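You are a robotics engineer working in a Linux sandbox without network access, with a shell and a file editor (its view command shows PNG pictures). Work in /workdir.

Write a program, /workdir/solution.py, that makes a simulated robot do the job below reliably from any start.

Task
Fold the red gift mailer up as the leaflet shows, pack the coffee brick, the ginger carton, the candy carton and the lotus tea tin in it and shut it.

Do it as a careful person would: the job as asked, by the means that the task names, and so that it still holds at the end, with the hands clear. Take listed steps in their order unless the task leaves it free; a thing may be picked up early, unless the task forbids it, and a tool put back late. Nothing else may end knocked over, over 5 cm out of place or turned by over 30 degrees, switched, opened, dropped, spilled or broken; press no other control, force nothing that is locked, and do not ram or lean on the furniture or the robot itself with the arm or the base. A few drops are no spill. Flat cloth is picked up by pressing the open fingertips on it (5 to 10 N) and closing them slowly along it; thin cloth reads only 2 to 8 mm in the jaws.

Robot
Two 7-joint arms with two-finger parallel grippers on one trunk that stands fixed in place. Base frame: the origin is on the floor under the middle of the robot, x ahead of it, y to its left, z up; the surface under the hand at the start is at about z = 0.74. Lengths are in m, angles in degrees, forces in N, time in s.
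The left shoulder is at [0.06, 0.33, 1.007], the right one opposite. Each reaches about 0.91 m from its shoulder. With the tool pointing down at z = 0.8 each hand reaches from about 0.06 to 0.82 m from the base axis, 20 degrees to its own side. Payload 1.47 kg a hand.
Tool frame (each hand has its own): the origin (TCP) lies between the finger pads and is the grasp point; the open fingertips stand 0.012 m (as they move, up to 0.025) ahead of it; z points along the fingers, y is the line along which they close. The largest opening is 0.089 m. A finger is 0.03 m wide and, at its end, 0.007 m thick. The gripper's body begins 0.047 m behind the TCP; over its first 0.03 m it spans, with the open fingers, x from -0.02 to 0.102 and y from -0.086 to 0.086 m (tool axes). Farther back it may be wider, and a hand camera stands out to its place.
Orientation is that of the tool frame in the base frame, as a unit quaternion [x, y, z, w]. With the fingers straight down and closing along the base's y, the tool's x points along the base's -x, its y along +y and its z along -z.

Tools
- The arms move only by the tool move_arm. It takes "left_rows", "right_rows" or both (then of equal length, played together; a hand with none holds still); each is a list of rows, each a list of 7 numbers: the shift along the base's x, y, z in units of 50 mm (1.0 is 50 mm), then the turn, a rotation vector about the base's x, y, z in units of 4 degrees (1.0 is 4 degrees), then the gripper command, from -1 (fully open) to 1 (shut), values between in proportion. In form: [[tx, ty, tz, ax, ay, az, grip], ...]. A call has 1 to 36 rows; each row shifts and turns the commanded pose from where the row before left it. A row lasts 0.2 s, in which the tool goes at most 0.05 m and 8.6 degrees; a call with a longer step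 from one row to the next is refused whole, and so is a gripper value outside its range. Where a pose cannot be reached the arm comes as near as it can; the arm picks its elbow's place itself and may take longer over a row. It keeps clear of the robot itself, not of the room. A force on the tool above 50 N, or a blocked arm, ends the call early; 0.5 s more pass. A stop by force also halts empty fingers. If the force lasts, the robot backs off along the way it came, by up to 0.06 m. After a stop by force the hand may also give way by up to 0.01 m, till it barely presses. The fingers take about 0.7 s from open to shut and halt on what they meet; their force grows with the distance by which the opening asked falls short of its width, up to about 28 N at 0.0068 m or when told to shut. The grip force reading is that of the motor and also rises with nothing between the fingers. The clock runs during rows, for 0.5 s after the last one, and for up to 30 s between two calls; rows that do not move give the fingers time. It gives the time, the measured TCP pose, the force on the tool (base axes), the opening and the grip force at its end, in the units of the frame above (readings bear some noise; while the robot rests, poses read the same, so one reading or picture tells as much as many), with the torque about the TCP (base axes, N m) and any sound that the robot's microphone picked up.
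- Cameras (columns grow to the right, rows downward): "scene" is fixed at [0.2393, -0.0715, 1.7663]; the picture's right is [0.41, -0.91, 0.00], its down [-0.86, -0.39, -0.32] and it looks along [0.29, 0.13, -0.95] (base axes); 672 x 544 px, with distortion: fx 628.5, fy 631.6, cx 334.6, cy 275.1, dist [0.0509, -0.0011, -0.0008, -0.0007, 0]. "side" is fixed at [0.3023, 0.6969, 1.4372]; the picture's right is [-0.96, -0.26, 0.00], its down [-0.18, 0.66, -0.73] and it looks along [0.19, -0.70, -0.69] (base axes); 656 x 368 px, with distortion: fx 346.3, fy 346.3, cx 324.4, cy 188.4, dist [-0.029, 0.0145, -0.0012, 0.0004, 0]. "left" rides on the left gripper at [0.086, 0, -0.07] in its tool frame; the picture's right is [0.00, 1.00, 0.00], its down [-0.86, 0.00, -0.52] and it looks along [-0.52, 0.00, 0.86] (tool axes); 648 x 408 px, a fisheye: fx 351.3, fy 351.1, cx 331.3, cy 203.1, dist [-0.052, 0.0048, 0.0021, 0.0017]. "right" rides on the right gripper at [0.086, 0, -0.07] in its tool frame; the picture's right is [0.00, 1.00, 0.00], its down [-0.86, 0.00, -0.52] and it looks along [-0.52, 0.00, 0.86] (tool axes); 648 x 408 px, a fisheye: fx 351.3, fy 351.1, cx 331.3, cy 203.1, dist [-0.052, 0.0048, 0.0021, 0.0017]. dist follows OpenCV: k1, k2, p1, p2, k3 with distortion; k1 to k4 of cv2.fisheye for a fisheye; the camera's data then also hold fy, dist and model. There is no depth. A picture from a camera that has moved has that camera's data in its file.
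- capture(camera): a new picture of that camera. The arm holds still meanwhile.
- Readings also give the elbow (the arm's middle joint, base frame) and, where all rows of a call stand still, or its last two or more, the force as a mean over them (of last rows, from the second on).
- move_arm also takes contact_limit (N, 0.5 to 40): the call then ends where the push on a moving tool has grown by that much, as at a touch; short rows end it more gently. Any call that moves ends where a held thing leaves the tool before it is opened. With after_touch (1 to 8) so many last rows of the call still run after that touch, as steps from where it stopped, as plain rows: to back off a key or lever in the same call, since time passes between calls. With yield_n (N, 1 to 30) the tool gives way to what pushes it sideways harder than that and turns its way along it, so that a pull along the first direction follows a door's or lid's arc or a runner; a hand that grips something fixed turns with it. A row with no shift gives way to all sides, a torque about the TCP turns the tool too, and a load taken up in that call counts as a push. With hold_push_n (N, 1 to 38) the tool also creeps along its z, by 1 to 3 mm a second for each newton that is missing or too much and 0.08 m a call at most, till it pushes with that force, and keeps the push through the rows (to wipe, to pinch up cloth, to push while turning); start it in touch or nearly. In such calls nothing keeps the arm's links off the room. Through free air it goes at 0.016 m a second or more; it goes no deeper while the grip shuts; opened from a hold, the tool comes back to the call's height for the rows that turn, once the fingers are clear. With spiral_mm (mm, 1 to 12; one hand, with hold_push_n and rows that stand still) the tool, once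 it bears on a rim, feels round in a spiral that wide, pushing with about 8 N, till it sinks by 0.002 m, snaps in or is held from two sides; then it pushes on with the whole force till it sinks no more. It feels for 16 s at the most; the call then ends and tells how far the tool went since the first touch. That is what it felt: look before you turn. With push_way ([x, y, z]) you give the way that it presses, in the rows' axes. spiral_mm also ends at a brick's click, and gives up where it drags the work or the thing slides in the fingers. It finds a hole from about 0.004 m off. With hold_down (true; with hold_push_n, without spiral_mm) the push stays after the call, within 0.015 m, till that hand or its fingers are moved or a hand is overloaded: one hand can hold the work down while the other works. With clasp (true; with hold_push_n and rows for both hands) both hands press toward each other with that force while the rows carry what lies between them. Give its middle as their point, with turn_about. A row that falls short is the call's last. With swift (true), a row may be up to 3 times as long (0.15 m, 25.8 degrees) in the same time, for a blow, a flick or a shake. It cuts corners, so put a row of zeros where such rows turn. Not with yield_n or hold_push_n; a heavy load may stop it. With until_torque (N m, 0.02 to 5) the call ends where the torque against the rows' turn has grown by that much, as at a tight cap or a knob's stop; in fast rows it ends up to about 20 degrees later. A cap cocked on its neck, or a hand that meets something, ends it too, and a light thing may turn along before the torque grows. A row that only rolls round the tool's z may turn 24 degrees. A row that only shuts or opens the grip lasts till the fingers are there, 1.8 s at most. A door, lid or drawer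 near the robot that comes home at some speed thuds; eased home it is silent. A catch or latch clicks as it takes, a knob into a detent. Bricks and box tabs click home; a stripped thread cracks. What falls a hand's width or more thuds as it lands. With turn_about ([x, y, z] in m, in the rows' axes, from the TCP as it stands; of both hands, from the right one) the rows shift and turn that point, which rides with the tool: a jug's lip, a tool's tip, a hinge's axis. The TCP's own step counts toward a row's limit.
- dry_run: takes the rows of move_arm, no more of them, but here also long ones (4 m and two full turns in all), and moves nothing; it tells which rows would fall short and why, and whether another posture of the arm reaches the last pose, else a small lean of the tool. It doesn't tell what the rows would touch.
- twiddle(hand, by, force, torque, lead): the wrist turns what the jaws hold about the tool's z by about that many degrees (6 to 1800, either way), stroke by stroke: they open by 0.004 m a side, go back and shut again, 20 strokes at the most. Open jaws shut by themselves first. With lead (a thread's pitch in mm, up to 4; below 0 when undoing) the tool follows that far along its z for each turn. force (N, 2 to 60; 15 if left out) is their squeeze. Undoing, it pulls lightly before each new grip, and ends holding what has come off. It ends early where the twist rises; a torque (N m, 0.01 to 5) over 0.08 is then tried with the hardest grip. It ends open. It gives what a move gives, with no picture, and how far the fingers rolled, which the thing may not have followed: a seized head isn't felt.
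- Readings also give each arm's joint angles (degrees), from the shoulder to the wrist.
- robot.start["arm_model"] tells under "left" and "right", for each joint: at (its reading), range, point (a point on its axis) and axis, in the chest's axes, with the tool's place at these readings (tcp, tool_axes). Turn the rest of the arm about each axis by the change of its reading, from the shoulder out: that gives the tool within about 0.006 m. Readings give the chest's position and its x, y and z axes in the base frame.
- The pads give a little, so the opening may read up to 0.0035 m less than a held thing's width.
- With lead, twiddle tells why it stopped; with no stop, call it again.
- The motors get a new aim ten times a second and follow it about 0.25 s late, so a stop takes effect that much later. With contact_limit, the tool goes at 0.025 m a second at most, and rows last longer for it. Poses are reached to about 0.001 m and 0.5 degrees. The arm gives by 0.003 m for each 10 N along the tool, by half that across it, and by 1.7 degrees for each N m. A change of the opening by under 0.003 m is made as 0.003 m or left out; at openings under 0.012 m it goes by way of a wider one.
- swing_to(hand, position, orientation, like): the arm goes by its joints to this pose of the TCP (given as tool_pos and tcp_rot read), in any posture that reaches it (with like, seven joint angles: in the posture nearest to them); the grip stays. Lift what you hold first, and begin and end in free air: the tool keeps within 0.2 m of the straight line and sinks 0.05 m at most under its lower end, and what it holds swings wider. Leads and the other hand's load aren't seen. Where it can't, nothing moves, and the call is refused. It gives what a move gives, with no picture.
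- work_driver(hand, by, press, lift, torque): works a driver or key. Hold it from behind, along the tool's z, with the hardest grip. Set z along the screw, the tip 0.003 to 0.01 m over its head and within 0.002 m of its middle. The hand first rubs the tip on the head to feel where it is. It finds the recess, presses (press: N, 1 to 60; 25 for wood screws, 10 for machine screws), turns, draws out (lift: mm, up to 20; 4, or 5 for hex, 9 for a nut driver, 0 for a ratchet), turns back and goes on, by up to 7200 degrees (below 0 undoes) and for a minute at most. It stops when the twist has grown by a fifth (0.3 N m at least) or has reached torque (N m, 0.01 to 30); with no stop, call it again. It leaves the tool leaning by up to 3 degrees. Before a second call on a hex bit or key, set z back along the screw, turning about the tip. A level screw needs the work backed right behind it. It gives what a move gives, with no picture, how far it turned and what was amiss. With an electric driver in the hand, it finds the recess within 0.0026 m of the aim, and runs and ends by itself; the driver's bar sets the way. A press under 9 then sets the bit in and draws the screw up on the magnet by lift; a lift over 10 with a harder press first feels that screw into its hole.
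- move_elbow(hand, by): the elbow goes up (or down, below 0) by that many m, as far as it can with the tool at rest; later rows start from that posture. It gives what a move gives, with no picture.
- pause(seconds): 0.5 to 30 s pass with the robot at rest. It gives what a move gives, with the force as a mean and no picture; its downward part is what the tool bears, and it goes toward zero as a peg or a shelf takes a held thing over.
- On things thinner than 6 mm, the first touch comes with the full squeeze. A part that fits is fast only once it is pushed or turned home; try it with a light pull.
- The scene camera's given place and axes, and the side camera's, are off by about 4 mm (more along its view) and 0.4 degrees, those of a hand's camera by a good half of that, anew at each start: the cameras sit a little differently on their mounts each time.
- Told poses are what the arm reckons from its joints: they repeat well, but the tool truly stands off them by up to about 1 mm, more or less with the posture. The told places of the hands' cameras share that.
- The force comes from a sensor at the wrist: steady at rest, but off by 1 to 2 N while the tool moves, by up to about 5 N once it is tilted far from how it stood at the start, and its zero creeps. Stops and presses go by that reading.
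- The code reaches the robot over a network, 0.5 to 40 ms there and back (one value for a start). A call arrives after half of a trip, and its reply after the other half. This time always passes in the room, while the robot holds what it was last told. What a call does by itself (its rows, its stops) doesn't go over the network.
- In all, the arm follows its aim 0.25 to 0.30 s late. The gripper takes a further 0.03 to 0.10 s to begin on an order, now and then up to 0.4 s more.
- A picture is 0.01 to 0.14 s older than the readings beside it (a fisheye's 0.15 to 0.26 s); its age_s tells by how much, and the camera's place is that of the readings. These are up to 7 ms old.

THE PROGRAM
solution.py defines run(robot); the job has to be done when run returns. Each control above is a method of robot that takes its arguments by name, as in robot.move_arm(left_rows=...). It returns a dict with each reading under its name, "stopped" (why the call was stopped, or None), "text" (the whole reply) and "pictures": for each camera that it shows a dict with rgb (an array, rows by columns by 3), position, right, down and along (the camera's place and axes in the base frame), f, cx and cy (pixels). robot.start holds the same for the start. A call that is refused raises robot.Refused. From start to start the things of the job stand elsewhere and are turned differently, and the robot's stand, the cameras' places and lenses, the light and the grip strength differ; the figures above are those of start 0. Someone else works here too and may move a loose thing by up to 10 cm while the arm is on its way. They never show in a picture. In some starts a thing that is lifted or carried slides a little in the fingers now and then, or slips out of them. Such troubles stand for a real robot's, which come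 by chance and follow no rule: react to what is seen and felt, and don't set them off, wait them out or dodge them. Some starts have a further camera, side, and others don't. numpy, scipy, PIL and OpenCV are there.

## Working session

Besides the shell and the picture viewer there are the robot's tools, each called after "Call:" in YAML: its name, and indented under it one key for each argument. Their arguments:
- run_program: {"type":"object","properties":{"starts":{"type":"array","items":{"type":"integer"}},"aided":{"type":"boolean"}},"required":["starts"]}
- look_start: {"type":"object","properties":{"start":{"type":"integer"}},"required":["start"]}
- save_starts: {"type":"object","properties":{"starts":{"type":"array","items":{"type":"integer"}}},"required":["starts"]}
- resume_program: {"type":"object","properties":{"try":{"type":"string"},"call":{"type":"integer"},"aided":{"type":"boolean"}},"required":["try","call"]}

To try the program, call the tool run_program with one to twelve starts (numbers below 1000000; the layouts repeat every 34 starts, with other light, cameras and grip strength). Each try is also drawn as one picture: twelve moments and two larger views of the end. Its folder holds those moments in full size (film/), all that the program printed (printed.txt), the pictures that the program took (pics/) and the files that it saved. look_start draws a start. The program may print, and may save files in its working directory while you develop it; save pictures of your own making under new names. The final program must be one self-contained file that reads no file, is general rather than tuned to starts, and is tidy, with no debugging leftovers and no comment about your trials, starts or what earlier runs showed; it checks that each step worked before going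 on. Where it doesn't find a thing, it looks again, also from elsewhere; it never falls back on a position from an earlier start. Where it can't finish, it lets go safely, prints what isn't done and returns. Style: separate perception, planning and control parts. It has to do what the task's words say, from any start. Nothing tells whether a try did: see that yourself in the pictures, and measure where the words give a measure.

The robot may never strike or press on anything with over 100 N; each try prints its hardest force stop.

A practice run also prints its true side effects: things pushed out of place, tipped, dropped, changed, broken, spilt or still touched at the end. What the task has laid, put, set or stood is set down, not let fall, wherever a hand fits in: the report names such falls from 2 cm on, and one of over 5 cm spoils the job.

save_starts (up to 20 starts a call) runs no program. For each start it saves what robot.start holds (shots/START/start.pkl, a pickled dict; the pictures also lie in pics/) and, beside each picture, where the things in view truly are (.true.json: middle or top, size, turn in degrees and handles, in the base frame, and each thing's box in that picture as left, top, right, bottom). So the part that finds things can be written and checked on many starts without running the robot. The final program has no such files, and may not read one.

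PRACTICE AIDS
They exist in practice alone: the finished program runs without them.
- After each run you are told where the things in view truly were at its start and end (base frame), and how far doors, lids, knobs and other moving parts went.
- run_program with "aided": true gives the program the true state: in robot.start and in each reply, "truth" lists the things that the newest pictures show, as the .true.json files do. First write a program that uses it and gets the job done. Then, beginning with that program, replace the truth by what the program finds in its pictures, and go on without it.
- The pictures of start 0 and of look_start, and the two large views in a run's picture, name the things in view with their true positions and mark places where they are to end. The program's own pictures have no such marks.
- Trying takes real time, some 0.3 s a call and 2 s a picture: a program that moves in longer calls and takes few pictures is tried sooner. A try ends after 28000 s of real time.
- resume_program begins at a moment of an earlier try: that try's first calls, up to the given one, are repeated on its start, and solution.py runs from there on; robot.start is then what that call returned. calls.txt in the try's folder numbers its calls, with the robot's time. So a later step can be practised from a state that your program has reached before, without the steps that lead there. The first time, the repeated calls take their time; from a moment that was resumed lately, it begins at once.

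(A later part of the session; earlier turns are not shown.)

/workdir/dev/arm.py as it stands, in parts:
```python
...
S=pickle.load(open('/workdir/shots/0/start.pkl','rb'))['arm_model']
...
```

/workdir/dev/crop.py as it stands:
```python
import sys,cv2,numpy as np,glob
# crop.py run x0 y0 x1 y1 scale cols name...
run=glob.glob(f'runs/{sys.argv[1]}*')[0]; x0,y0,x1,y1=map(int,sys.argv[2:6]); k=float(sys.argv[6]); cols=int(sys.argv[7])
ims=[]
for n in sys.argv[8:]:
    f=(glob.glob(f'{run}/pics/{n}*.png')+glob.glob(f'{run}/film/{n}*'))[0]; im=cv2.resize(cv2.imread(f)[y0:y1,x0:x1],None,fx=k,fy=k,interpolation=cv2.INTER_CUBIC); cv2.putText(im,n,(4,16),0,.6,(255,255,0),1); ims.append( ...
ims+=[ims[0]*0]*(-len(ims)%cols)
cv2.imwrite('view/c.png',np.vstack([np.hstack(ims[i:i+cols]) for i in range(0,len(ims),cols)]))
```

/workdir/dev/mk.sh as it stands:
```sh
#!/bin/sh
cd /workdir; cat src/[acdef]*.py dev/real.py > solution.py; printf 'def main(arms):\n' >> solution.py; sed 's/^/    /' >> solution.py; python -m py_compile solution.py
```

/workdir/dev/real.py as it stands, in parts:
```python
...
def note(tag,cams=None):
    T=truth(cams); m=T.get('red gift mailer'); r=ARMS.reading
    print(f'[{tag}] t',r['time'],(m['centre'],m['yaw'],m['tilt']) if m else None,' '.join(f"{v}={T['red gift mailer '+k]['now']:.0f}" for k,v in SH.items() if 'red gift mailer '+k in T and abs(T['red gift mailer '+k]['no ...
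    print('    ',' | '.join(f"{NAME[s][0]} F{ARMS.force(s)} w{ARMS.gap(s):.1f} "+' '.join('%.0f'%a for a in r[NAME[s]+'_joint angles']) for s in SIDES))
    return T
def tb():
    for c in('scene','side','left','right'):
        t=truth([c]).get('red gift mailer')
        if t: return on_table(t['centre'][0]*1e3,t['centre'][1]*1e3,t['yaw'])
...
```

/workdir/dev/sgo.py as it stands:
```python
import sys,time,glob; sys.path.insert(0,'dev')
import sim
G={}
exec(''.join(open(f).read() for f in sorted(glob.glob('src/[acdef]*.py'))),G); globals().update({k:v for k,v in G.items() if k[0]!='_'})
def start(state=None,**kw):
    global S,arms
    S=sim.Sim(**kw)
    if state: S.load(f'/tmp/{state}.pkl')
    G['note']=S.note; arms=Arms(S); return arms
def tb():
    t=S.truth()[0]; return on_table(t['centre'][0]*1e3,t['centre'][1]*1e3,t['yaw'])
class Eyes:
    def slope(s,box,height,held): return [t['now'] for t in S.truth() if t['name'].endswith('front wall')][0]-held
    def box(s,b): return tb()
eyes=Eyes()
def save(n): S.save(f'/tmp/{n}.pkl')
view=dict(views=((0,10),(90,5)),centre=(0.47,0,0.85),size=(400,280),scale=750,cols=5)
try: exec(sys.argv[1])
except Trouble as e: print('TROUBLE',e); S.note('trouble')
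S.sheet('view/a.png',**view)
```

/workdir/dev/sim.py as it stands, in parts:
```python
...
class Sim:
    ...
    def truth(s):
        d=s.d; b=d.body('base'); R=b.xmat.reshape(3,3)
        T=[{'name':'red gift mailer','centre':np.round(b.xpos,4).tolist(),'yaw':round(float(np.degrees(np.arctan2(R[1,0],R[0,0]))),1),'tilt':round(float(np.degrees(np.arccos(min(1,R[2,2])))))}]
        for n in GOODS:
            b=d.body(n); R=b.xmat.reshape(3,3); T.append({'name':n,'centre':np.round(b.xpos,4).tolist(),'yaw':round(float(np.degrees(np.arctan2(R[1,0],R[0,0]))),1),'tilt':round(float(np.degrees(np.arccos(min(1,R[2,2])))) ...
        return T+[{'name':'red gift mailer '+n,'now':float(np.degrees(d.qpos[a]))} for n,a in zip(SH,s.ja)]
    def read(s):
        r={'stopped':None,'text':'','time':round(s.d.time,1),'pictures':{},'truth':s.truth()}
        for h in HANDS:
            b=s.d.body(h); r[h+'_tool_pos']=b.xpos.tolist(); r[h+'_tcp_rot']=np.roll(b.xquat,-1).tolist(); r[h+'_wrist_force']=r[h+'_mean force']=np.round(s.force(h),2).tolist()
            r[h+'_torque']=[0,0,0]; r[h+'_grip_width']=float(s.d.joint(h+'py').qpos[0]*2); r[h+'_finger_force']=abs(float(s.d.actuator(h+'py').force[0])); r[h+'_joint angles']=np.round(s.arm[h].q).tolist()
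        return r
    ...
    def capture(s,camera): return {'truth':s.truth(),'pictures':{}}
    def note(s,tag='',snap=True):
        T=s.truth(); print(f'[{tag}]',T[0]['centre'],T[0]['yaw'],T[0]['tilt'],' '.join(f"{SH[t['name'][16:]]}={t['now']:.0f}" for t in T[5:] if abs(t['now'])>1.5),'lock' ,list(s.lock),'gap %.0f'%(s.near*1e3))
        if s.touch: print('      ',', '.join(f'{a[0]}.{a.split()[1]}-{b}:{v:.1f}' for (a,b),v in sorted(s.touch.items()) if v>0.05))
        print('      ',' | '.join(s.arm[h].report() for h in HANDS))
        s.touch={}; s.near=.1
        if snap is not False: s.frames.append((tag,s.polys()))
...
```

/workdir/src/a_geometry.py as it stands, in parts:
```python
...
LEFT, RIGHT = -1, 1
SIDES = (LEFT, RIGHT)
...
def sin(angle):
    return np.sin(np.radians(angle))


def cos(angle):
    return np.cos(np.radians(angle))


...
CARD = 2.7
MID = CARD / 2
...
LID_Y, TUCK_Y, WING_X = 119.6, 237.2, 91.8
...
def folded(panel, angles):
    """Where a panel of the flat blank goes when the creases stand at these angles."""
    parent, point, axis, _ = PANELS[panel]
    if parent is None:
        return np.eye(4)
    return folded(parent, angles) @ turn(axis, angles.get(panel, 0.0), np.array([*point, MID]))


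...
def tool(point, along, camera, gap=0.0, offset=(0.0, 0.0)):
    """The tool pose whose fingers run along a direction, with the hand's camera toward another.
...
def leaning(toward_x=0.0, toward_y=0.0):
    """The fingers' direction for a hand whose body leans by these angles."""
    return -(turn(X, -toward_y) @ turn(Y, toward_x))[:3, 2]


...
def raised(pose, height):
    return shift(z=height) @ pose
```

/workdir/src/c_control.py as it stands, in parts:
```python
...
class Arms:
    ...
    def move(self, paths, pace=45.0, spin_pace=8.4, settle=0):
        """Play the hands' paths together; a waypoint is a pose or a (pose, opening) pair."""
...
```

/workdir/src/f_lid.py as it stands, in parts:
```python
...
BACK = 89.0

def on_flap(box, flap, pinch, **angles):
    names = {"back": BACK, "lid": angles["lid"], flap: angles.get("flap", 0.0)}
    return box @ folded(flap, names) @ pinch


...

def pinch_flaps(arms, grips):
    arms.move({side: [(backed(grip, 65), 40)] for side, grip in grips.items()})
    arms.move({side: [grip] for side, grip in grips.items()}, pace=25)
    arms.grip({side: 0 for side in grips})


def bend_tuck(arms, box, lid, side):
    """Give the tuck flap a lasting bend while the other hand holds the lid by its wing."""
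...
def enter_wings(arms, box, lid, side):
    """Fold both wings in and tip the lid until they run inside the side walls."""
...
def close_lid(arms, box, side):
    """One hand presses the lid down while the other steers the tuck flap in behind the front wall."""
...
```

Call:
resume_program:
  try: "044_start0"
  call: 200
  aided: true

```text
start 0: the program ran to its end; ended at 318 s after 67 calls; force stops 0; side effects: none; picture: runs/045_start0/film.png
truly, at the start (base frame, m): red gift mailer middle [0.429, 0.037, 0.741], turned -93.0 degrees; coffee brick middle [0.416, 0.361, 0.753], turned -22.0 degrees; red gift mailer inside top [0.433, 0.037, 0.743], turned -93.0 degrees; ginger carton middle [0.571, 0.282, 0.752], turned -132.0 degrees; candy carton middle [0.409, -0.353, 0.751], turned 60.0 degrees; lotus tea tin middle [0.6, -0.232, 0.753], turned 126.0 degrees; red gift mailer right inner wall middle [0.419, -0.161, 0.741], turned to 0.0 degrees (shut 90.0, open 0.0); red gift mailer right wall top middle [0.421, -0.129, 0.741], turned to 0.0 degrees (shut 90.0, open 0.0); red gift mailer right outer wall middle [0.422, -0.096, 0.741], turned to -0.0 degrees (shut 90.0, open 0.0); red gift mailer right front ear middle [0.334, -0.086, 0.741], turned to -0.0 degrees (shut 90.0, open 0.0); red gift mailer right back ear middle [0.511, -0.094, 0.741], turned to 0.0 degrees (shut 90.0, open 0.0); red gift mailer left wall top middle [0.437, 0.202, 0.741], turned to 0.0 degrees (shut 90.0, open 0.0); red gift mailer left inner wall middle [0.438, 0.235, 0.741], turned to 0.0 degrees (shut 90.0, open 0.0); red gift mailer left outer wall middle [0.435, 0.17, 0.741], turned to -0.0 degrees (shut 90.0, open 0.0); red gift mailer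 left front ear middle [0.346, 0.168, 0.741], turned to -0.0 degrees (shut 90.0, open 0.0); red gift mailer left back ear middle [0.524, 0.159, 0.741], turned to 0.0 degrees (shut 90.0, open 0.0)
truly, at the end (base frame, m): red gift mailer middle [0.304, 0.174, 0.741], turned -146.0 degrees; coffee brick middle [0.397, 0.356, 0.753], turned -30.0 degrees; red gift mailer inside top [0.306, 0.171, 0.743], turned -146.0 degrees; ginger carton middle [0.526, -0.032, 0.752], turned 87.0 degrees; candy carton middle [0.357, 0.19, 0.754], turned 17.0 degrees; lotus tea tin middle [0.396, 0.054, 0.753], turned 37.0 degrees; red gift mailer left lid wing middle [0.418, 0.209, 0.855], turned to 3.3 degrees (shut 90.0, open 0.0); red gift mailer right lid wing middle [0.23, 0.08, 0.856], turned to 0.0 degrees (shut 90.0, open 0.0); red gift mailer tuck flap middle [0.306, 0.171, 0.933], turned to 0.5 degrees (shut 90.0, open 0.0); red gift mailer left wall top middle [0.387, 0.23, 0.8], turned to 93.8 degrees (shut 90.0, open 0.0); red gift mailer right wall top middle [0.221, 0.118, 0.801], turned to 88.9 degrees (shut 90.0, open 0.0); red gift mailer lid middle [0.324, 0.144, 0.855], turned to 21.5 degrees (shut 90.0, open 0.0); red gift mailer left outer wall middle [0.39, 0.232, 0.771], turned to 89.6 degrees (shut 90.0, open 0.0); red gift mailer left inner wall middle [0.384, 0.228, 0.771], turned to 85.5 degrees (shut 90.0, open 0.0); red gift mailer right outer wall middle [0.218, 0.116, 0.771], turned to 89.5 degrees (shut 90.0, open 0.0); red gift mailer back wall middle [0.337, 0.124, 0.771], turned to 91.2 degrees (shut 90.0, open 0.0)
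truly, parts that move: red gift mailer right inner wall turns from 90 (shut) to 0 (open) degrees: 0 at the start, 0 to 90.4 on the way, 90.4 at the end; red gift mailer right wall top turns from 90 (shut) to 0 (open) degrees: 0 at the start, 0 to 90.8 on the way, 88.9 at the end; red gift mailer right outer wall turns from 90 (shut) to 0 (open) degrees: -0 at the start, -0 to 90.4 on the way, 89.5 at the end; red gift mailer right front ear turns from 90 (shut) to 0 (open) degrees: -0 at the start, -0 to 90 on the way, 89.5 at the end; red gift mailer right back ear turns from 90 (shut) to 0 (open) degrees: 0 at the start, 0 to 90 on the way, 89.5 at the end; red gift mailer left wall top turns from 90 (shut) to 0 (open) degrees: 0 at the start, 0 to 98.2 on the way, 93.8 at the end; red gift mailer left inner wall turns from 90 (shut) to 0 (open) degrees: 0 at the start, 0 to 109.9 on the way, 85.5 at the end; red gift mailer left outer wall turns from 90 (shut) to 0 (open) degrees: -0 at the start, -0 to 90.5 on the way, 89.6 at the end
 0.1 -0.1] w84.0 108 -58 -68 124 -52 88 -123 | r F[ 0.2 -0.1  0.2] w45.6 162 -41 -122 117 -46 49 -23
   miss left 287.4 [ 0.6 -1.8  0.6] F 0.3 ["left joints allow a turn about the tool's z of: [180.0, -190.0]"]
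[gripped ginger carton] t 289.3 ([0.494, 0.007, 0.741], -91.0, 0) Ro=90 Rt=89 Ri=90 Lo=90 Lt=90 Li=89 lf=90 rb=90
     l F[-0.2  0.2  1.1] w68.8 142 -50 -123 103 -50 69 -3 | r F[ 0.1 -0.  -0.1] w45.6 105 -51 -69 126 -47 82 -124
[over ginger carton] t 296.1 ([0.326, 0.031, 0.768], 158.0, 15) F=90 B=91 L=43 Rt=89 Lo=90 Lt=95 Li=85 lf=90 lw=11
     l F[ 2.4 -0.2  5.8] w68.8 164 -60 -107 104 -75 67 -98 | r F[ 0.1  0.  -0.2] w45.6 105 -52 -69 126 -48 82 -124
   >> 297.3 stopped in row 3 (left hand): the force on the tool changed by as much as was asked; the commanded pose now lies on the row's line, as far along as the tool got
set down at [ -7.9  -1.4 -32.9] [ 0.6 -0.6  1.7]
[put ginger carton] t 298.4 ([0.322, 0.036, 0.772], 158.0, 18) F=90 B=91 L=42 Rt=89 Lo=90 Lt=95 Li=85 lf=90 lw=9
     l F[ 0.5 -0.5  2.5] w75.5 164 -60 -107 104 -76 67 -98 | r F[ 0.1  0.  -0.2] w45.6 105 -52 -69 126 -48 82 -124
   miss left 300.2 [-0.7  1.6 -0.7] F 0.4 ["left joints allow a turn about the tool's z of: [70.0, -280.0]"]
[gripped lotus tea tin] t 306.2 ([0.343, 0.08, 0.742], -178.0, 0) F=90 B=91 L=22 Rt=89 Ri=90 Lo=90 Lt=95 Li=85 lw=3
     l F[-0.   0.2 -0.1] w75.5 106 -59 -68 125 -53 88 -124 | r F[ 0.1  0.2 -0. ] w49.9 126 -60 -107 118 -80 56 -120
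[over lotus tea tin] t 311.2 ([0.332, 0.157, 0.742], -140.0, 0) B=91 L=34 Ro=90 Rt=89 Ri=90 Lt=95 Li=85 lw=3
     l F[-0.1  0.3  0. ] w75.5 106 -59 -68 125 -53 88 -124 | r F[ 0.5 -0.2  0.9] w49.9 175 -59 -105 104 -62 82 -2
   >> 312.8 stopped in row 5 (right hand): the force on the tool changed by as much as was asked; the commanded pose now lies on the row's line, as far along as the tool got
set down at [ -3.5   0.6 -20. ] [ 0.3 -0.4  0.7]
[put lotus tea tin] t 313.9 ([0.325, 0.166, 0.741], -137.0, 0) B=91 L=30 Ro=90 Rt=89 Ri=90 Lt=94 Li=86 lw=3
     l F[ 0.1  0.1 -0.1] w75.5 106 -59 -68 125 -53 88 -124 | r F[ 0.3 -0.6  0.7] w55.7 175 -61 -105 104 -64 82 -1
[end] t 317.5 ([0.304, 0.174, 0.741], -146.0, 0) F=90 B=91 L=22 Ro=90 Lo=90 Lt=94 Li=86 lw=3
     l F[-0.1  0.   0. ] w75.5 106 -59 -68 125 -53 88 -124 | r F[ 0.2  0.3 -0.2] w55.7 176 -39 -78 118 -39 76 21
coffee brick [-178.9  -98.9   13. ] -30.0 0
ginger carton [-68.9 294.9  12. ] 87.0 0
candy carton [-52.9  16.4  14. ] 17.0 0
lotus tea tin [ -9.2 150.9  13. ] 37.0 0
```

View /workdir/runs/045_start0/film.png

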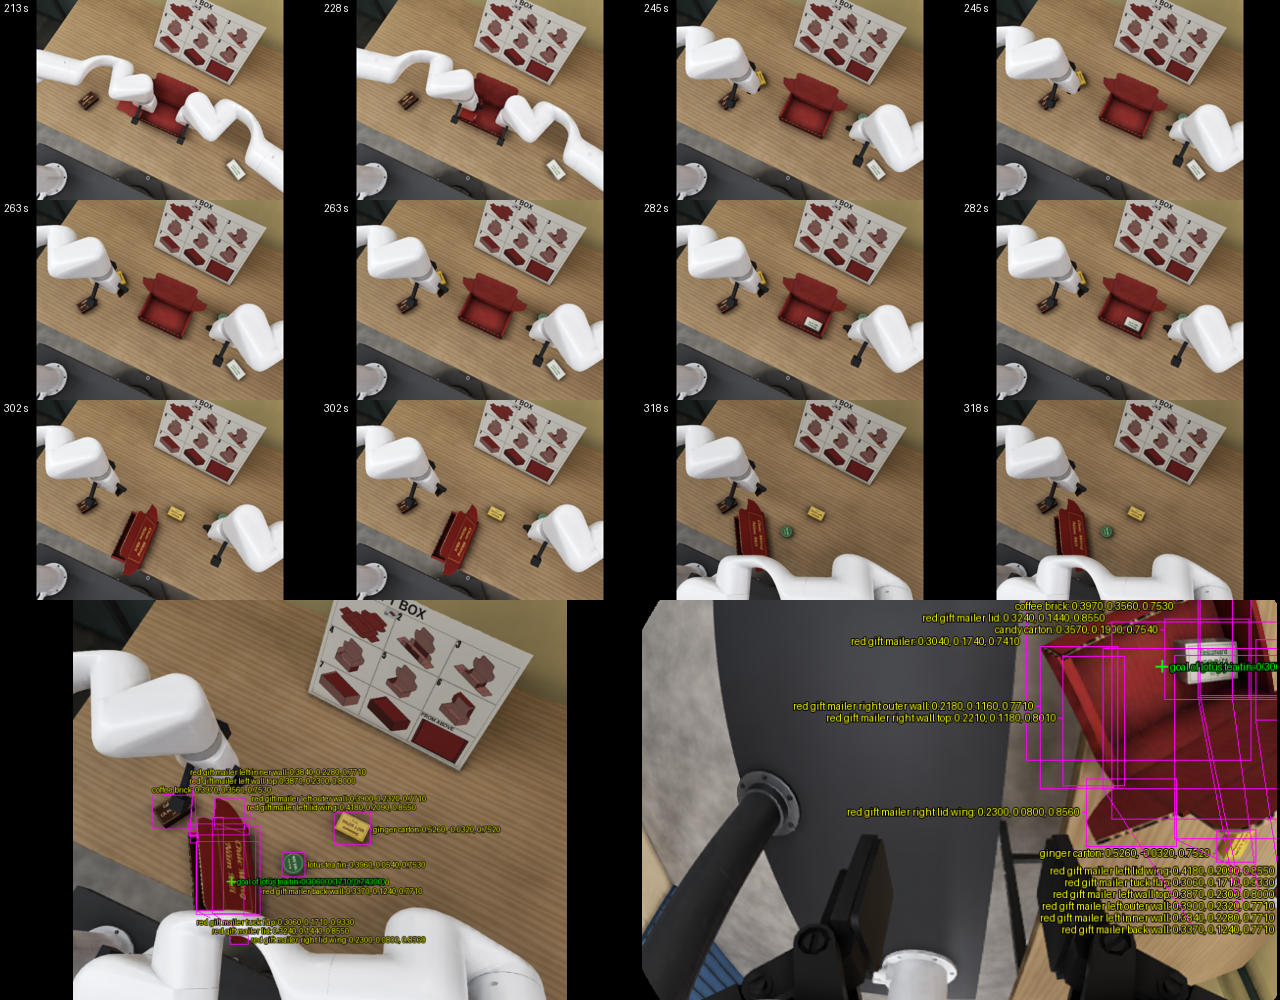

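```bash
cd /workdir; head -28 runs/045_start0/printed.txt | cut -c1-200
```

```text
[gripped coffee brick] t 249.6 ([0.495, 0.003, 0.741], -90.0, 0) L=-10 Ro=90 Rt=89 Ri=90 Lo=90 Lt=90 rf=90 lf=90
     l F[-3.2  2.4 15.7] w71.5 90 -52 -93 149 -81 63 -55 | r F[ 0.1 -0.1  0.1] w29.6 105 -51 -69 125 -47 83 -125
   miss left 255.6 [ 1.4 -0.7  1. ] F 0.1 ["left joints allow a turn about the tool's z of: [80.0, -280.0]"]
[over coffee brick] t 255.6 ([0.495, 0.003, 0.741], -90.0, 0) F=89 B=89 L=-10 Rt=89 Ri=90 Lo=90 Lt=90 Li=89 lf=90 lb=90
     l F[ 0.  -0.1 -0.1] w68.8 148 -55 -101 123 -77 63 -93 | r F[ 0.3 -0.2  0.1] w29.6 105 -51 -69 125 -47 83 -125
set down at [-0.8 -0.7  3.1] [ 0.5 -0.4  0.8]
[put coffee brick] t 259.1 ([0.494, 0.007, 0.741], -91.0, 0) F=89 B=89 Ro=90 Ri=90 Lo=90 Lt=90 Li=89 rf=90 lf=90 lb=90
     l F[ 0.1 -0.1  0.2] w84.0 150 -57 -106 123 -82 60 -90 | r F[ 0.4 -0.1  0.2] w29.6 105 -51 -69 125 -47 83 -125
   miss left 261.2 [2.1 0.2 0. ] F 0.5 ["left joints allow a turn about the tool's z of: [80.0, -300.0]"]
[gripped candy carton] t 269.0 ([0.494, 0.007, 0.741], -91.0, 0) F=89 L=-10 Ro=90 Rt=89 Ri=90 Lo=90 Lt=90 Li=89
     l F[ 0.   0.1 -0.1] w84.0 108 -58 -68 124 -52 88 -123 | r F[ 0.1 -0.2  0.2] w39.2 86 -29 -96 150 -50 39 -27
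[over candy carton] t 273.2 ([0.494, 0.007, 0.741], -91.0, 0) F=89 B=89 L=-10 Ro=90 Rt=89 Ri=90 Lt=90 Li=89 rb=90
     l F[ 0.   0.2 -0.1] w84.0 108 -58 -68 124 -52 88 -123 | r F[ 0.2  0.  -0.4] w39.2 158 -38 -118 116 -43 52 -25
   >> 275.7 stopped in row 9 (right hand): the force on the tool changed by as much as was asked; the commanded pose now lies on the row's line, as far along as the tool got
set down at [ 0.4  0.  -1.1] [-0.1  0.   0.8]
[put candy carton] t 276.9 ([0.494, 0.007, 0.741], -91.0, 0) F=89 B=89 L=-10 Ro=90 Rt=89 Ri=90 Li=89 lf=90 rb=90
     l F[ 0.1  0.1 -0.1] w84.0 108 -58 -68 124 -52 88 -123 | r F[ 0.2 -0.1  0.2] w45.6 162 -41 -122 117 -46 49 -23
   miss left 287.4 [ 0.6 -1.8  0.6] F 0.3 ["left joints allow a turn about the tool's z of: [180.0, -190.0]"]
[gripped ginger carton] t 289.3 ([0.494, 0.007, 0.741], -91.0, 0) Ro=90 Rt=89 Ri=90 Lo=90 Lt=90 Li=89 lf=90 rb=90
     l F[-0.2  0.2  1.1] w68.8 142 -50 -123 103 -50 69 -3 | r F[ 0.1 -0.  -0.1] w45.6 105 -51 -69 126 -47 82 -124
[over ginger carton] t 296.1 ([0.326, 0.031, 0.768], 158.0, 15) F=90 B=91 L=43 Rt=89 Lo=90 Lt=95 Li=85 lf=90 lw=11
     l F[ 2.4 -0.2  5.8] w68.8 164 -60 -107 104 -75 67 -98 | r F[ 0.1  0.  -0.2] w45.6 105 -52 -69 126 -48 82 -124
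   >> 297.3 stopped in row 3 (left hand): the force on the tool changed by as much as was asked; the commanded pose now lies on the row's line, as far along as the tool got
set down at [ -7.9  -1.4 -32.9] [ 0.6 -0.6  1.7]
[put ginger carton] t 298.4 ([0.322, 0.036, 0.772], 158.0, 18) F=90 B=91 L=42 Rt=89 Lo=90 Lt=95 Li=85 lf=90 lw=9
     l F[ 0.5 -0.5  2.5] w75.5 164 -60 -107 104 -76 67 -98 | r F[ 0.1  0.  -0.2] w45.6 105 -52 -69 126 -48 82 -124
   miss left 300.2 [-0.7  1.6 -0.7] F 0.4 ["left joints allow a turn about the tool's z of: [70.0, -280.0]"]
[gripped lotus tea tin] t 306.2 ([0.343, 0.08, 0.742], -178.0, 0) F=90 B=91 L=22 Rt=89 Ri=90 Lo=90 Lt=95 Li=85 lw=3
```

```bash
cd /workdir; ls runs/045_start0/pics | grep png | tr '\n' ' '; python dev/crop.py 045 0 0 648 408 1.1 2 $(ls runs/045_start0/pics | grep -E '(left|right).png' | head -6 | sed 's/.png//'); sed -n 200,215p runs/045_start0/calls.txt
```

```text
248_scene.png 249_scene.png 253_left.png 257_left.png 261_left.png 265_scene.png 266_scene.png 270_right.png 274_right.png 278_right.png 282_scene.png 283_scene.png 287_left.png 291_left.png 295_left.png 299_scene.png 300_scene.png 304_right.png 308_right.png 311_right.png 315_scene.png 316_side.png 317_scene.png 200 244.7 s move_arm
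201 244.7 s capture
202 244.7 s capture
203 247.1 s move_arm
204 248.3 s move_arm
205 249.6 s move_arm
206 249.6 s capture
207 250.6 s move_arm
208 253.7 s move_arm
209 255.6 s move_arm
210 255.6 s capture
211 258.0 s move_arm
212 259.1 s move_arm
213 259.1 s capture
214 260.3 s move_arm
215 261.2 s move_arm
```

View /workdir/view/c.png

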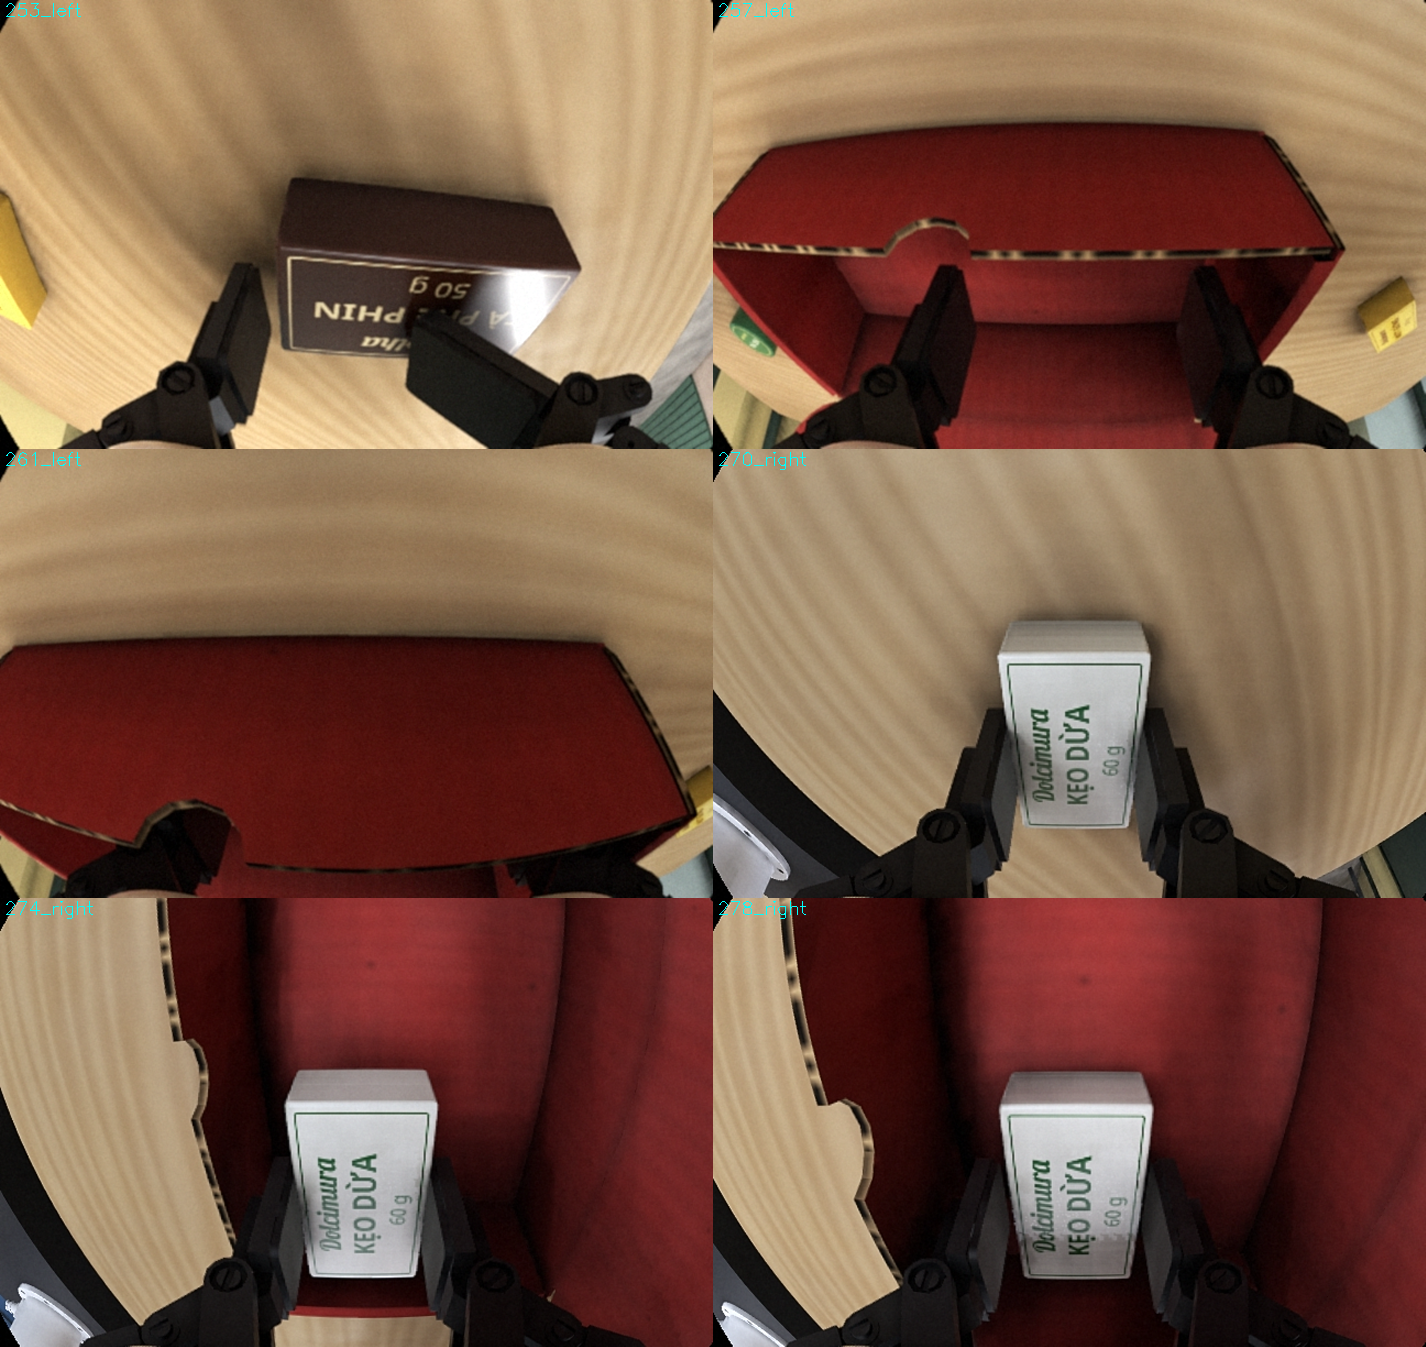

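```bash
cd /workdir; dev/mk.sh <<'EOF'
box=tb(); lid=-10
arms.move({s:[box@tool((s*230,-10,260),leaning(s*40),-s*X)] for s in SIDES})
bend_tuck(arms,box,lid,RIGHT); enter_wings(arms,box,lid,RIGHT); box=tb(); close_lid(arms,box,RIGHT)
arms.move({s:[box@tool((s*220,-40,200),-Z,-Y)] for s in SIDES})
note('end',['side','scene'])
EOF
```

```text
(no output)
```

Call:
resume_program:
  try: "044_start0"
  call: 200
  aided: true

```text
start 0: the program crashed; ended at 248 s after 2 calls; force stops 0; side effects: none; picture: runs/046_start0/film.png
truly, at the start (base frame, m): red gift mailer middle [0.429, 0.037, 0.741], turned -93.0 degrees; coffee brick middle [0.416, 0.361, 0.753], turned -22.0 degrees; red gift mailer inside top [0.433, 0.037, 0.743], turned -93.0 degrees; ginger carton middle [0.571, 0.282, 0.752], turned -132.0 degrees; candy carton middle [0.409, -0.353, 0.751], turned 60.0 degrees; lotus tea tin middle [0.6, -0.232, 0.753], turned 126.0 degrees; red gift mailer right inner wall middle [0.419, -0.161, 0.741], turned to 0.0 degrees (shut 90.0, open 0.0); red gift mailer right wall top middle [0.421, -0.129, 0.741], turned to 0.0 degrees (shut 90.0, open 0.0); red gift mailer right outer wall middle [0.422, -0.096, 0.741], turned to -0.0 degrees (shut 90.0, open 0.0); red gift mailer right front ear middle [0.334, -0.086, 0.741], turned to -0.0 degrees (shut 90.0, open 0.0); red gift mailer right back ear middle [0.511, -0.094, 0.741], turned to 0.0 degrees (shut 90.0, open 0.0); red gift mailer left wall top middle [0.437, 0.202, 0.741], turned to 0.0 degrees (shut 90.0, open 0.0); red gift mailer left inner wall middle [0.438, 0.235, 0.741], turned to 0.0 degrees (shut 90.0, open 0.0); red gift mailer left outer wall middle [0.435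, 0.17, 0.741], turned to -0.0 degrees (shut 90.0, open 0.0); red gift mailer left front ear middle [0.346, 0.168, 0.741], turned to -0.0 degrees (shut 90.0, open 0.0); red gift mailer left back ear middle [0.524, 0.159, 0.741], turned to 0.0 degrees (shut 90.0, open 0.0)
truly, at the end (base frame, m): red gift mailer middle [0.495, 0.003, 0.741], turned -90.0 degrees; coffee brick middle [0.416, 0.361, 0.753], turned -22.0 degrees; red gift mailer inside top [0.499, 0.003, 0.743], turned -90.0 degrees; ginger carton middle [0.571, 0.282, 0.752], turned -132.0 degrees; candy carton middle [0.409, -0.353, 0.751], turned 60.0 degrees; lotus tea tin middle [0.591, -0.233, 0.753], turned 126.0 degrees; red gift mailer left lid wing middle [0.568, 0.117, 0.859], turned to 0.0 degrees (shut 90.0, open 0.0); red gift mailer right lid wing middle [0.568, -0.11, 0.86], turned to 1.1 degrees (shut 90.0, open 0.0); red gift mailer left wall top middle [0.495, 0.104, 0.801], turned to 89.9 degrees (shut 90.0, open 0.0); red gift mailer right wall top middle [0.495, -0.097, 0.801], turned to 89.0 degrees (shut 90.0, open 0.0); red gift mailer tuck flap middle [0.585, 0.003, 0.941], turned to -0.0 degrees (shut 90.0, open 0.0); red gift mailer left outer wall middle [0.495, 0.107, 0.771], turned to 89.5 degrees (shut 90.0, open 0.0); red gift mailer right outer wall middle [0.495, -0.1, 0.771], turned to 89.5 degrees (shut 90.0, open 0.0); red gift mailer left inner wall middle [0.495, 0.1, 0.771], turned to 89.4 degrees (shut 90.0, open 0.0); red gift mailer left front ear middle [0.461, 0.104, 0.77], turned to 89.5 degrees (shut 90.0, open 0.0); red gift mailer right inner wall middle [0.495, -0.093, 0.772], turned to 90.3 degrees (shut 90.0, open 0.0)
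truly, parts that move: red gift mailer right inner wall turns from 90 (shut) to 0 (open) degrees: 0 at the start, 0 to 90.3 on the way, 90.3 at the end; red gift mailer right wall top turns from 90 (shut) to 0 (open) degrees: 0 at the start, 0 to 89 on the way, 89 at the end; red gift mailer right outer wall turns from 90 (shut) to 0 (open) degrees: -0 at the start, -0 to 89.5 on the way, 89.5 at the end; red gift mailer right front ear turns from 90 (shut) to 0 (open) degrees: -0 at the start, -0 to 89.5 on the way, 89.5 at the end; red gift mailer right back ear turns from 90 (shut) to 0 (open) degrees: 0 at the start, 0 to 0 on the way, 0 at the end; red gift mailer left wall top turns from 90 (shut) to 0 (open) degrees: 0 at the start, 0 to 89.9 on the way, 89.9 at the end; red gift mailer left inner wall turns from 90 (shut) to 0 (open) degrees: 0 at the start, 0 to 89.4 on the way, 89.4 at the end; red gift mailer left outer wall turns from 90 (shut) to 0 (open) degrees: -0 at the start, -0 to 89.5 on the way, 89.5 at the end
Traceback (most recent call last):
  File "solution.py", line 770, in run
    try: main(ARMS)
         ~~~~^^^^^^
  File "solution.py", line 775, in main
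    bend_tuck(arms,box,lid,RIGHT); enter_wings(arms,box,lid,RIGHT); box=tb(); close_lid(arms,box,RIGHT)
    ~~~~~~~~~^^^^^^^^^^^^^^^^^^^^
  File "solution.py", line 670, in bend_tuck
    pinch_flaps(arms, {other: on_wing(box, other, lid)})
                              ~~~~~~~^^^^^^^^^^^^^^^^^
  File "solution.py", line 653, in on_wing
    return on_flap(box, ("wing", side), pinch, lid=lid, flap=wing)
TypeError: on_flap() got multiple values for argument 'flap'
```

```bash
cd /workdir; cat runs/046_start0/printed.txt | sed -E 's/ (Ro|Rt|Ri|Lo|Lt|Li|rf|lf|rb|lb)=(8[89]|9[01])//g' | cut -c1-200
```

```text
Traceback (most recent call last):
  File "solution.py", line 770, in run
    try: main(ARMS)
         ~~~~^^^^^^
  File "solution.py", line 775, in main
    bend_tuck(arms,box,lid,RIGHT); enter_wings(arms,box,lid,RIGHT); box=tb(); close_lid(arms,box,RIGHT)
    ~~~~~~~~~^^^^^^^^^^^^^^^^^^^^
  File "solution.py", line 670, in bend_tuck
    pinch_flaps(arms, {other: on_wing(box, other, lid)})
                              ~~~~~~~^^^^^^^^^^^^^^^^^
  File "solution.py", line 653, in on_wing
    return on_flap(box, ("wing", side), pinch, lid=lid, flap=wing)
TypeError: on_flap() got multiple values for argument 'flap'
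```

View /workdir/runs/046_start0/film.png

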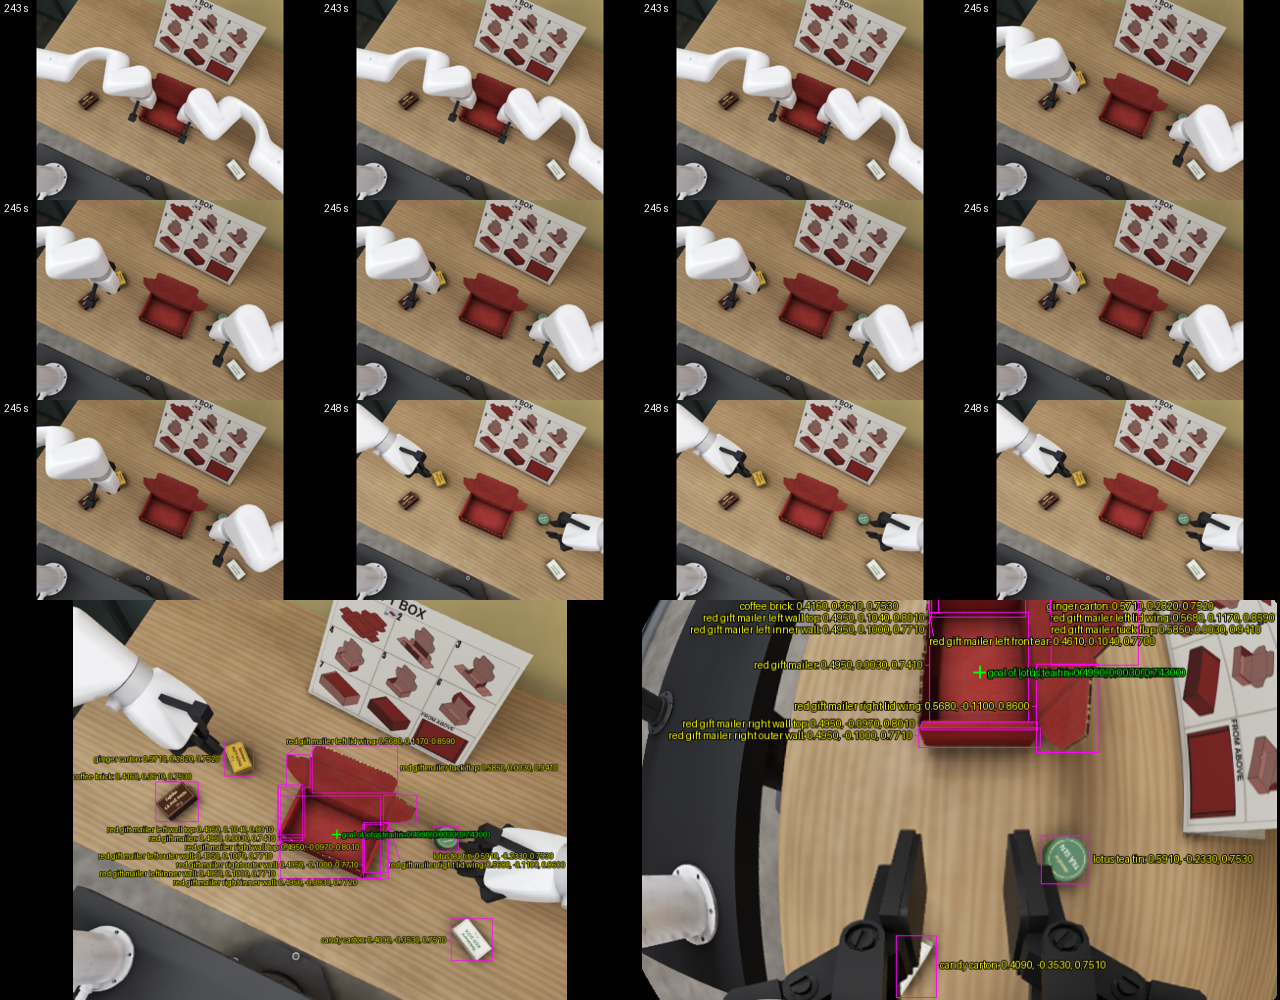

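```bash
cd /workdir; python - <<'EOF'
s=open('src/f_lid.py').read()
a=s.index("def on_flap"); b=s.index("def pinch_flaps")
s=s[:a]+'''def on_flap(box, flap, lid, angle=0.0):
    return box @ folded(flap, {"back": BACK, "lid": lid, flap: angle})


def on_wing(box, side, lid, wing=0.0):
    pinch = tool((side * (WING_X + 22), LID_Y + 62, MID), (-side * sin(40), -cos(40), 0), -side * X, CARD)
    return on_flap(box, ("wing", side), lid, wing) @ pinch


def on_tuck(box, side, lid, tuck=0.0):
    pinch = tool((side * 45, TUCK_Y + 22, MID), (-side * sin(40), -cos(40), 0), -side * X, CARD)
    return on_flap(box, "tuck", lid, tuck) @ pinch


'''+s[b:]
open('src/f_lid.py','w').write(s)
s=open('dev/sim.py').read()
s=s.replace("def note(s,tag='',snap=True):","def note(s,tag='',cams=None,snap=True):")
open('dev/sim.py','w').write(s)
EOF
cat > /tmp/s4.py <<'EOF'
arms=start('tray'); box=tb(); lid=[t['now'] for t in S.truth() if t['name'].endswith(' lid')][0]; G['BACK']=[t['now'] for t in S.truth() if t['name'].endswith('back wall')][0]
arms.move({s:[(raised(arms.aim[s],80),30)] for s in SIDES})
arms.move({s:[box@tool((s*230,-10,260),leaning(s*40),-s*X)] for s in SIDES}); S.note('go')
bend_tuck(arms,box,lid,RIGHT); enter_wings(arms,box,lid,RIGHT); box=tb(); close_lid(arms,box,RIGHT)
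EOF
python dev/sgo.py "$(cat /tmp/s4.py)" | sed -E 's/ (Ro|Rt|Ri|Lo|Lt|Li|rf|lf|rb|lb)=(8[89]|9[01])//g' | cut -c1-220
```

```text
[go] [0.4923, -0.0012, 0.7413] -95.4 0 F=84 B=84 L=-10 lock ['right', 'left'] gap 64
       r.padm-Ro:28.1, r.padp-Ri:28.1
       L -122..-83 -77..-70 66..94 108..117 73..88 81..139 156..175 SHORT 156 | R 77..138 -71..-57 -96..-67 118..133 -76..-16 59..81 -101..-62
[tuck pinched] [0.4918, -0.0009, 0.7414] -95.5 0 F=84 B=84 L=-9 lock ['right', 'left'] gap 100
       l.padm-lw:28.1, l.padp-lw:28.0, r.padm-T:28.0, r.padp-T:28.1
       L -133..-122 -70..-64 66..101 81..109 88..91 114..139 175 SHORT 243 | R 77..135 -68..-47 -97..-67 92..133 -31..-8 57..66 -62..-40
[tuck over] [0.4921, -0.0009, 0.7413] -95.5 0 F=84 B=84 L=-9 T=112 lock ['right', 'left'] gap 100
       l.padm-lw:28.0, l.padp-lw:28.2, r.padm-T:28.0, r.padp-T:28.3
       L -126 -65 101 88 91 114 175 | R 107..135 -68..-26 -110..-91 96..148 -93..-31 -13..61 -40..-4 SHORT 268
[tuck left] [0.4919, -0.0009, 0.7413] -95.5 0 F=84 B=84 L=-9 T=62 lock ['right', 'left'] gap 100
       l.padm-lw:28.1, l.padp-lw:28.0, r.padm-T:28.1, r.padp-T:28.3
       L -126 -65 101 88 91 114 175 | R 102..124 -50..-26 -110..-89 131..148 -111..-76 -13..10 -21..3 SHORT 217
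[wings pinched] [0.4918, -0.0008, 0.7413] -95.5 0 F=84 B=84 L=-9 T=62 lock ['right', 'left'] gap 100
       l.padm-lw:28.1, l.padp-lw:27.9, r.padm-rw:28.0, r.padp-rw:28.0
       L -126 -65 101 88 91 114 175 | R 98..123 -72..-44 -97..-83 98..142 -111..-22 4..72 -56..3
[wings in] [0.4903, 0.0051, 0.7444] -97.6 2 F=84 B=84 L=-7 T=62 rw=90 lw=94 lock ['right', 'left'] gap 75
       l.padm-lw:28.0, l.padp-lw:28.4, r.padm-rw:28.0, r.padp-rw:28.5
       L -126..-55 -76..-13 80..141 82..127 73..175 -48..114 175 SHORT 511 | R 116..140 -72..-20 -105..-97 109..134 -63..-34 19..57 -47..83
[lid tipped] [0.496, 0.0045, 0.7429] -97.2 1 F=84 B=88 L=44 T=62 rw=90 lw=94 lock ['right', 'left'] gap 69
       l.padm-lw:28.2, l.padp-lw:28.2, r.padm-rw:28.0, r.padp-rw:28.4
       L -126..-64 -37..-13 101..175 82..170 175 -48..88 175 SHORT 262 low 108 | R 135..164 -53..-23 -114..-95 125..150 -141..-63 44..113 83..145 low 118
[wings let go] [0.498, 0.0019, 0.7413] -97.0 0 F=84 B=92 L=32 T=62 rw=83 lw=84 lock ['right', 'left'] gap 57
       l.padm-lw:27.8, l.padp-lw:28.2, r.padm-rw:27.6, r.padp-rw:28.4
       L -131..-126 -15..-14 175 163..170 175 82..88 175 SHORT 220 low 109 | R 160..164 -61..-53 -114..-112 150 -148..-141 113..117 139..145 low 118
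[wings left] [0.4125, 0.0125, 0.7867] -96.3 2 F=84 B=84 L=15 T=62 rw=83 lw=87 lock ['right', 'left'] gap 54
       l.padm-lw:2.2, r.padp-rw:2.0
       L -131..-45 -15..50 86..175 163..181 175 82..121 131..175 SHORT 429 low 112 | R 160..164 -64..-57 -112..-92 151..159 -148..-129 117..127 139..141
[lid half] [0.3916, -0.1024, 0.7413] 116.3 0 F=84 B=84 L=21 T=16 rw=-47 lw=78 lock ['right', 'left'] gap 68
       l.cam-L:3.1, l.cam-lw:25.7, l.ok1m-T:1.0, l.padm-L:0.8, l.padm-lw:37.0, l.padp-lw:21.0, l.palm-T:7.6, l.stalk-T:5.8, r.padm-rw:40.2, r.padp-rw:37.1
       L -79..67 50..118 72..175 115..178 152..175 80..172 -86..131 SHORT 490 low 116 | R 88..160 -57..-27 -92..-33 143..164 -129..-38 43..126 -6..140
[tuck pushed] [0.3895, -0.1298, 0.7413] 120.1 0 F=84 B=85 L=24 T=20 rw=-47 lw=78 lock ['right', 'left'] gap 40
       r.aux-T:0.3, r.ikp-T:4.8, r.palm-T:7.1
       L 66 118 175 156 152 170 -86 | R 59..88 -27..-8 -33..-13 144..151 -38..-33 20..47 -10..-6
[tuck in] [0.3895, -0.1386, 0.7413] 120.5 0 F=84 B=85 L=27 T=21 rw=-47 lw=78 lock ['right', 'left'] gap 34
       r.aux-T:3.1, r.palm-T:3.7
       L 66..97 118 175 156..178 125..152 153..170 -110..-86 SHORT 505 | R 53..59 -8..-5 -13..-6 150..152 -38..-33 16..20 -10..-3
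[pressed] [0.3636, -0.2077, 0.7413] 150.4 0 F=84 B=84 L=19 T=15 rw=-47 lw=78 lock ['right', 'left'] gap 42
       r.aux-T:0.8, r.ikm-T:0.3, r.ikp-T:0.5, r.palm-T:1.6
       L 84..101 118 175 178..181 111..128 153..170 -126..-103 SHORT 529 | R 52..54 -55..-5 -16..-4 152..170 -38..-29 16..46 -29..-0
[shut] [0.3636, -0.2077, 0.7413] 150.4 0 F=84 B=84 L=19 T=15 rw=-47 lw=78 lock ['right', 'left'] gap 100
       r.ikm-T:0.1
       L 80..101 118 175 170..181 111..128 153..170 -126..-110 SHORT 515 | R 52 -55 -16 170 -29 46 -29
```

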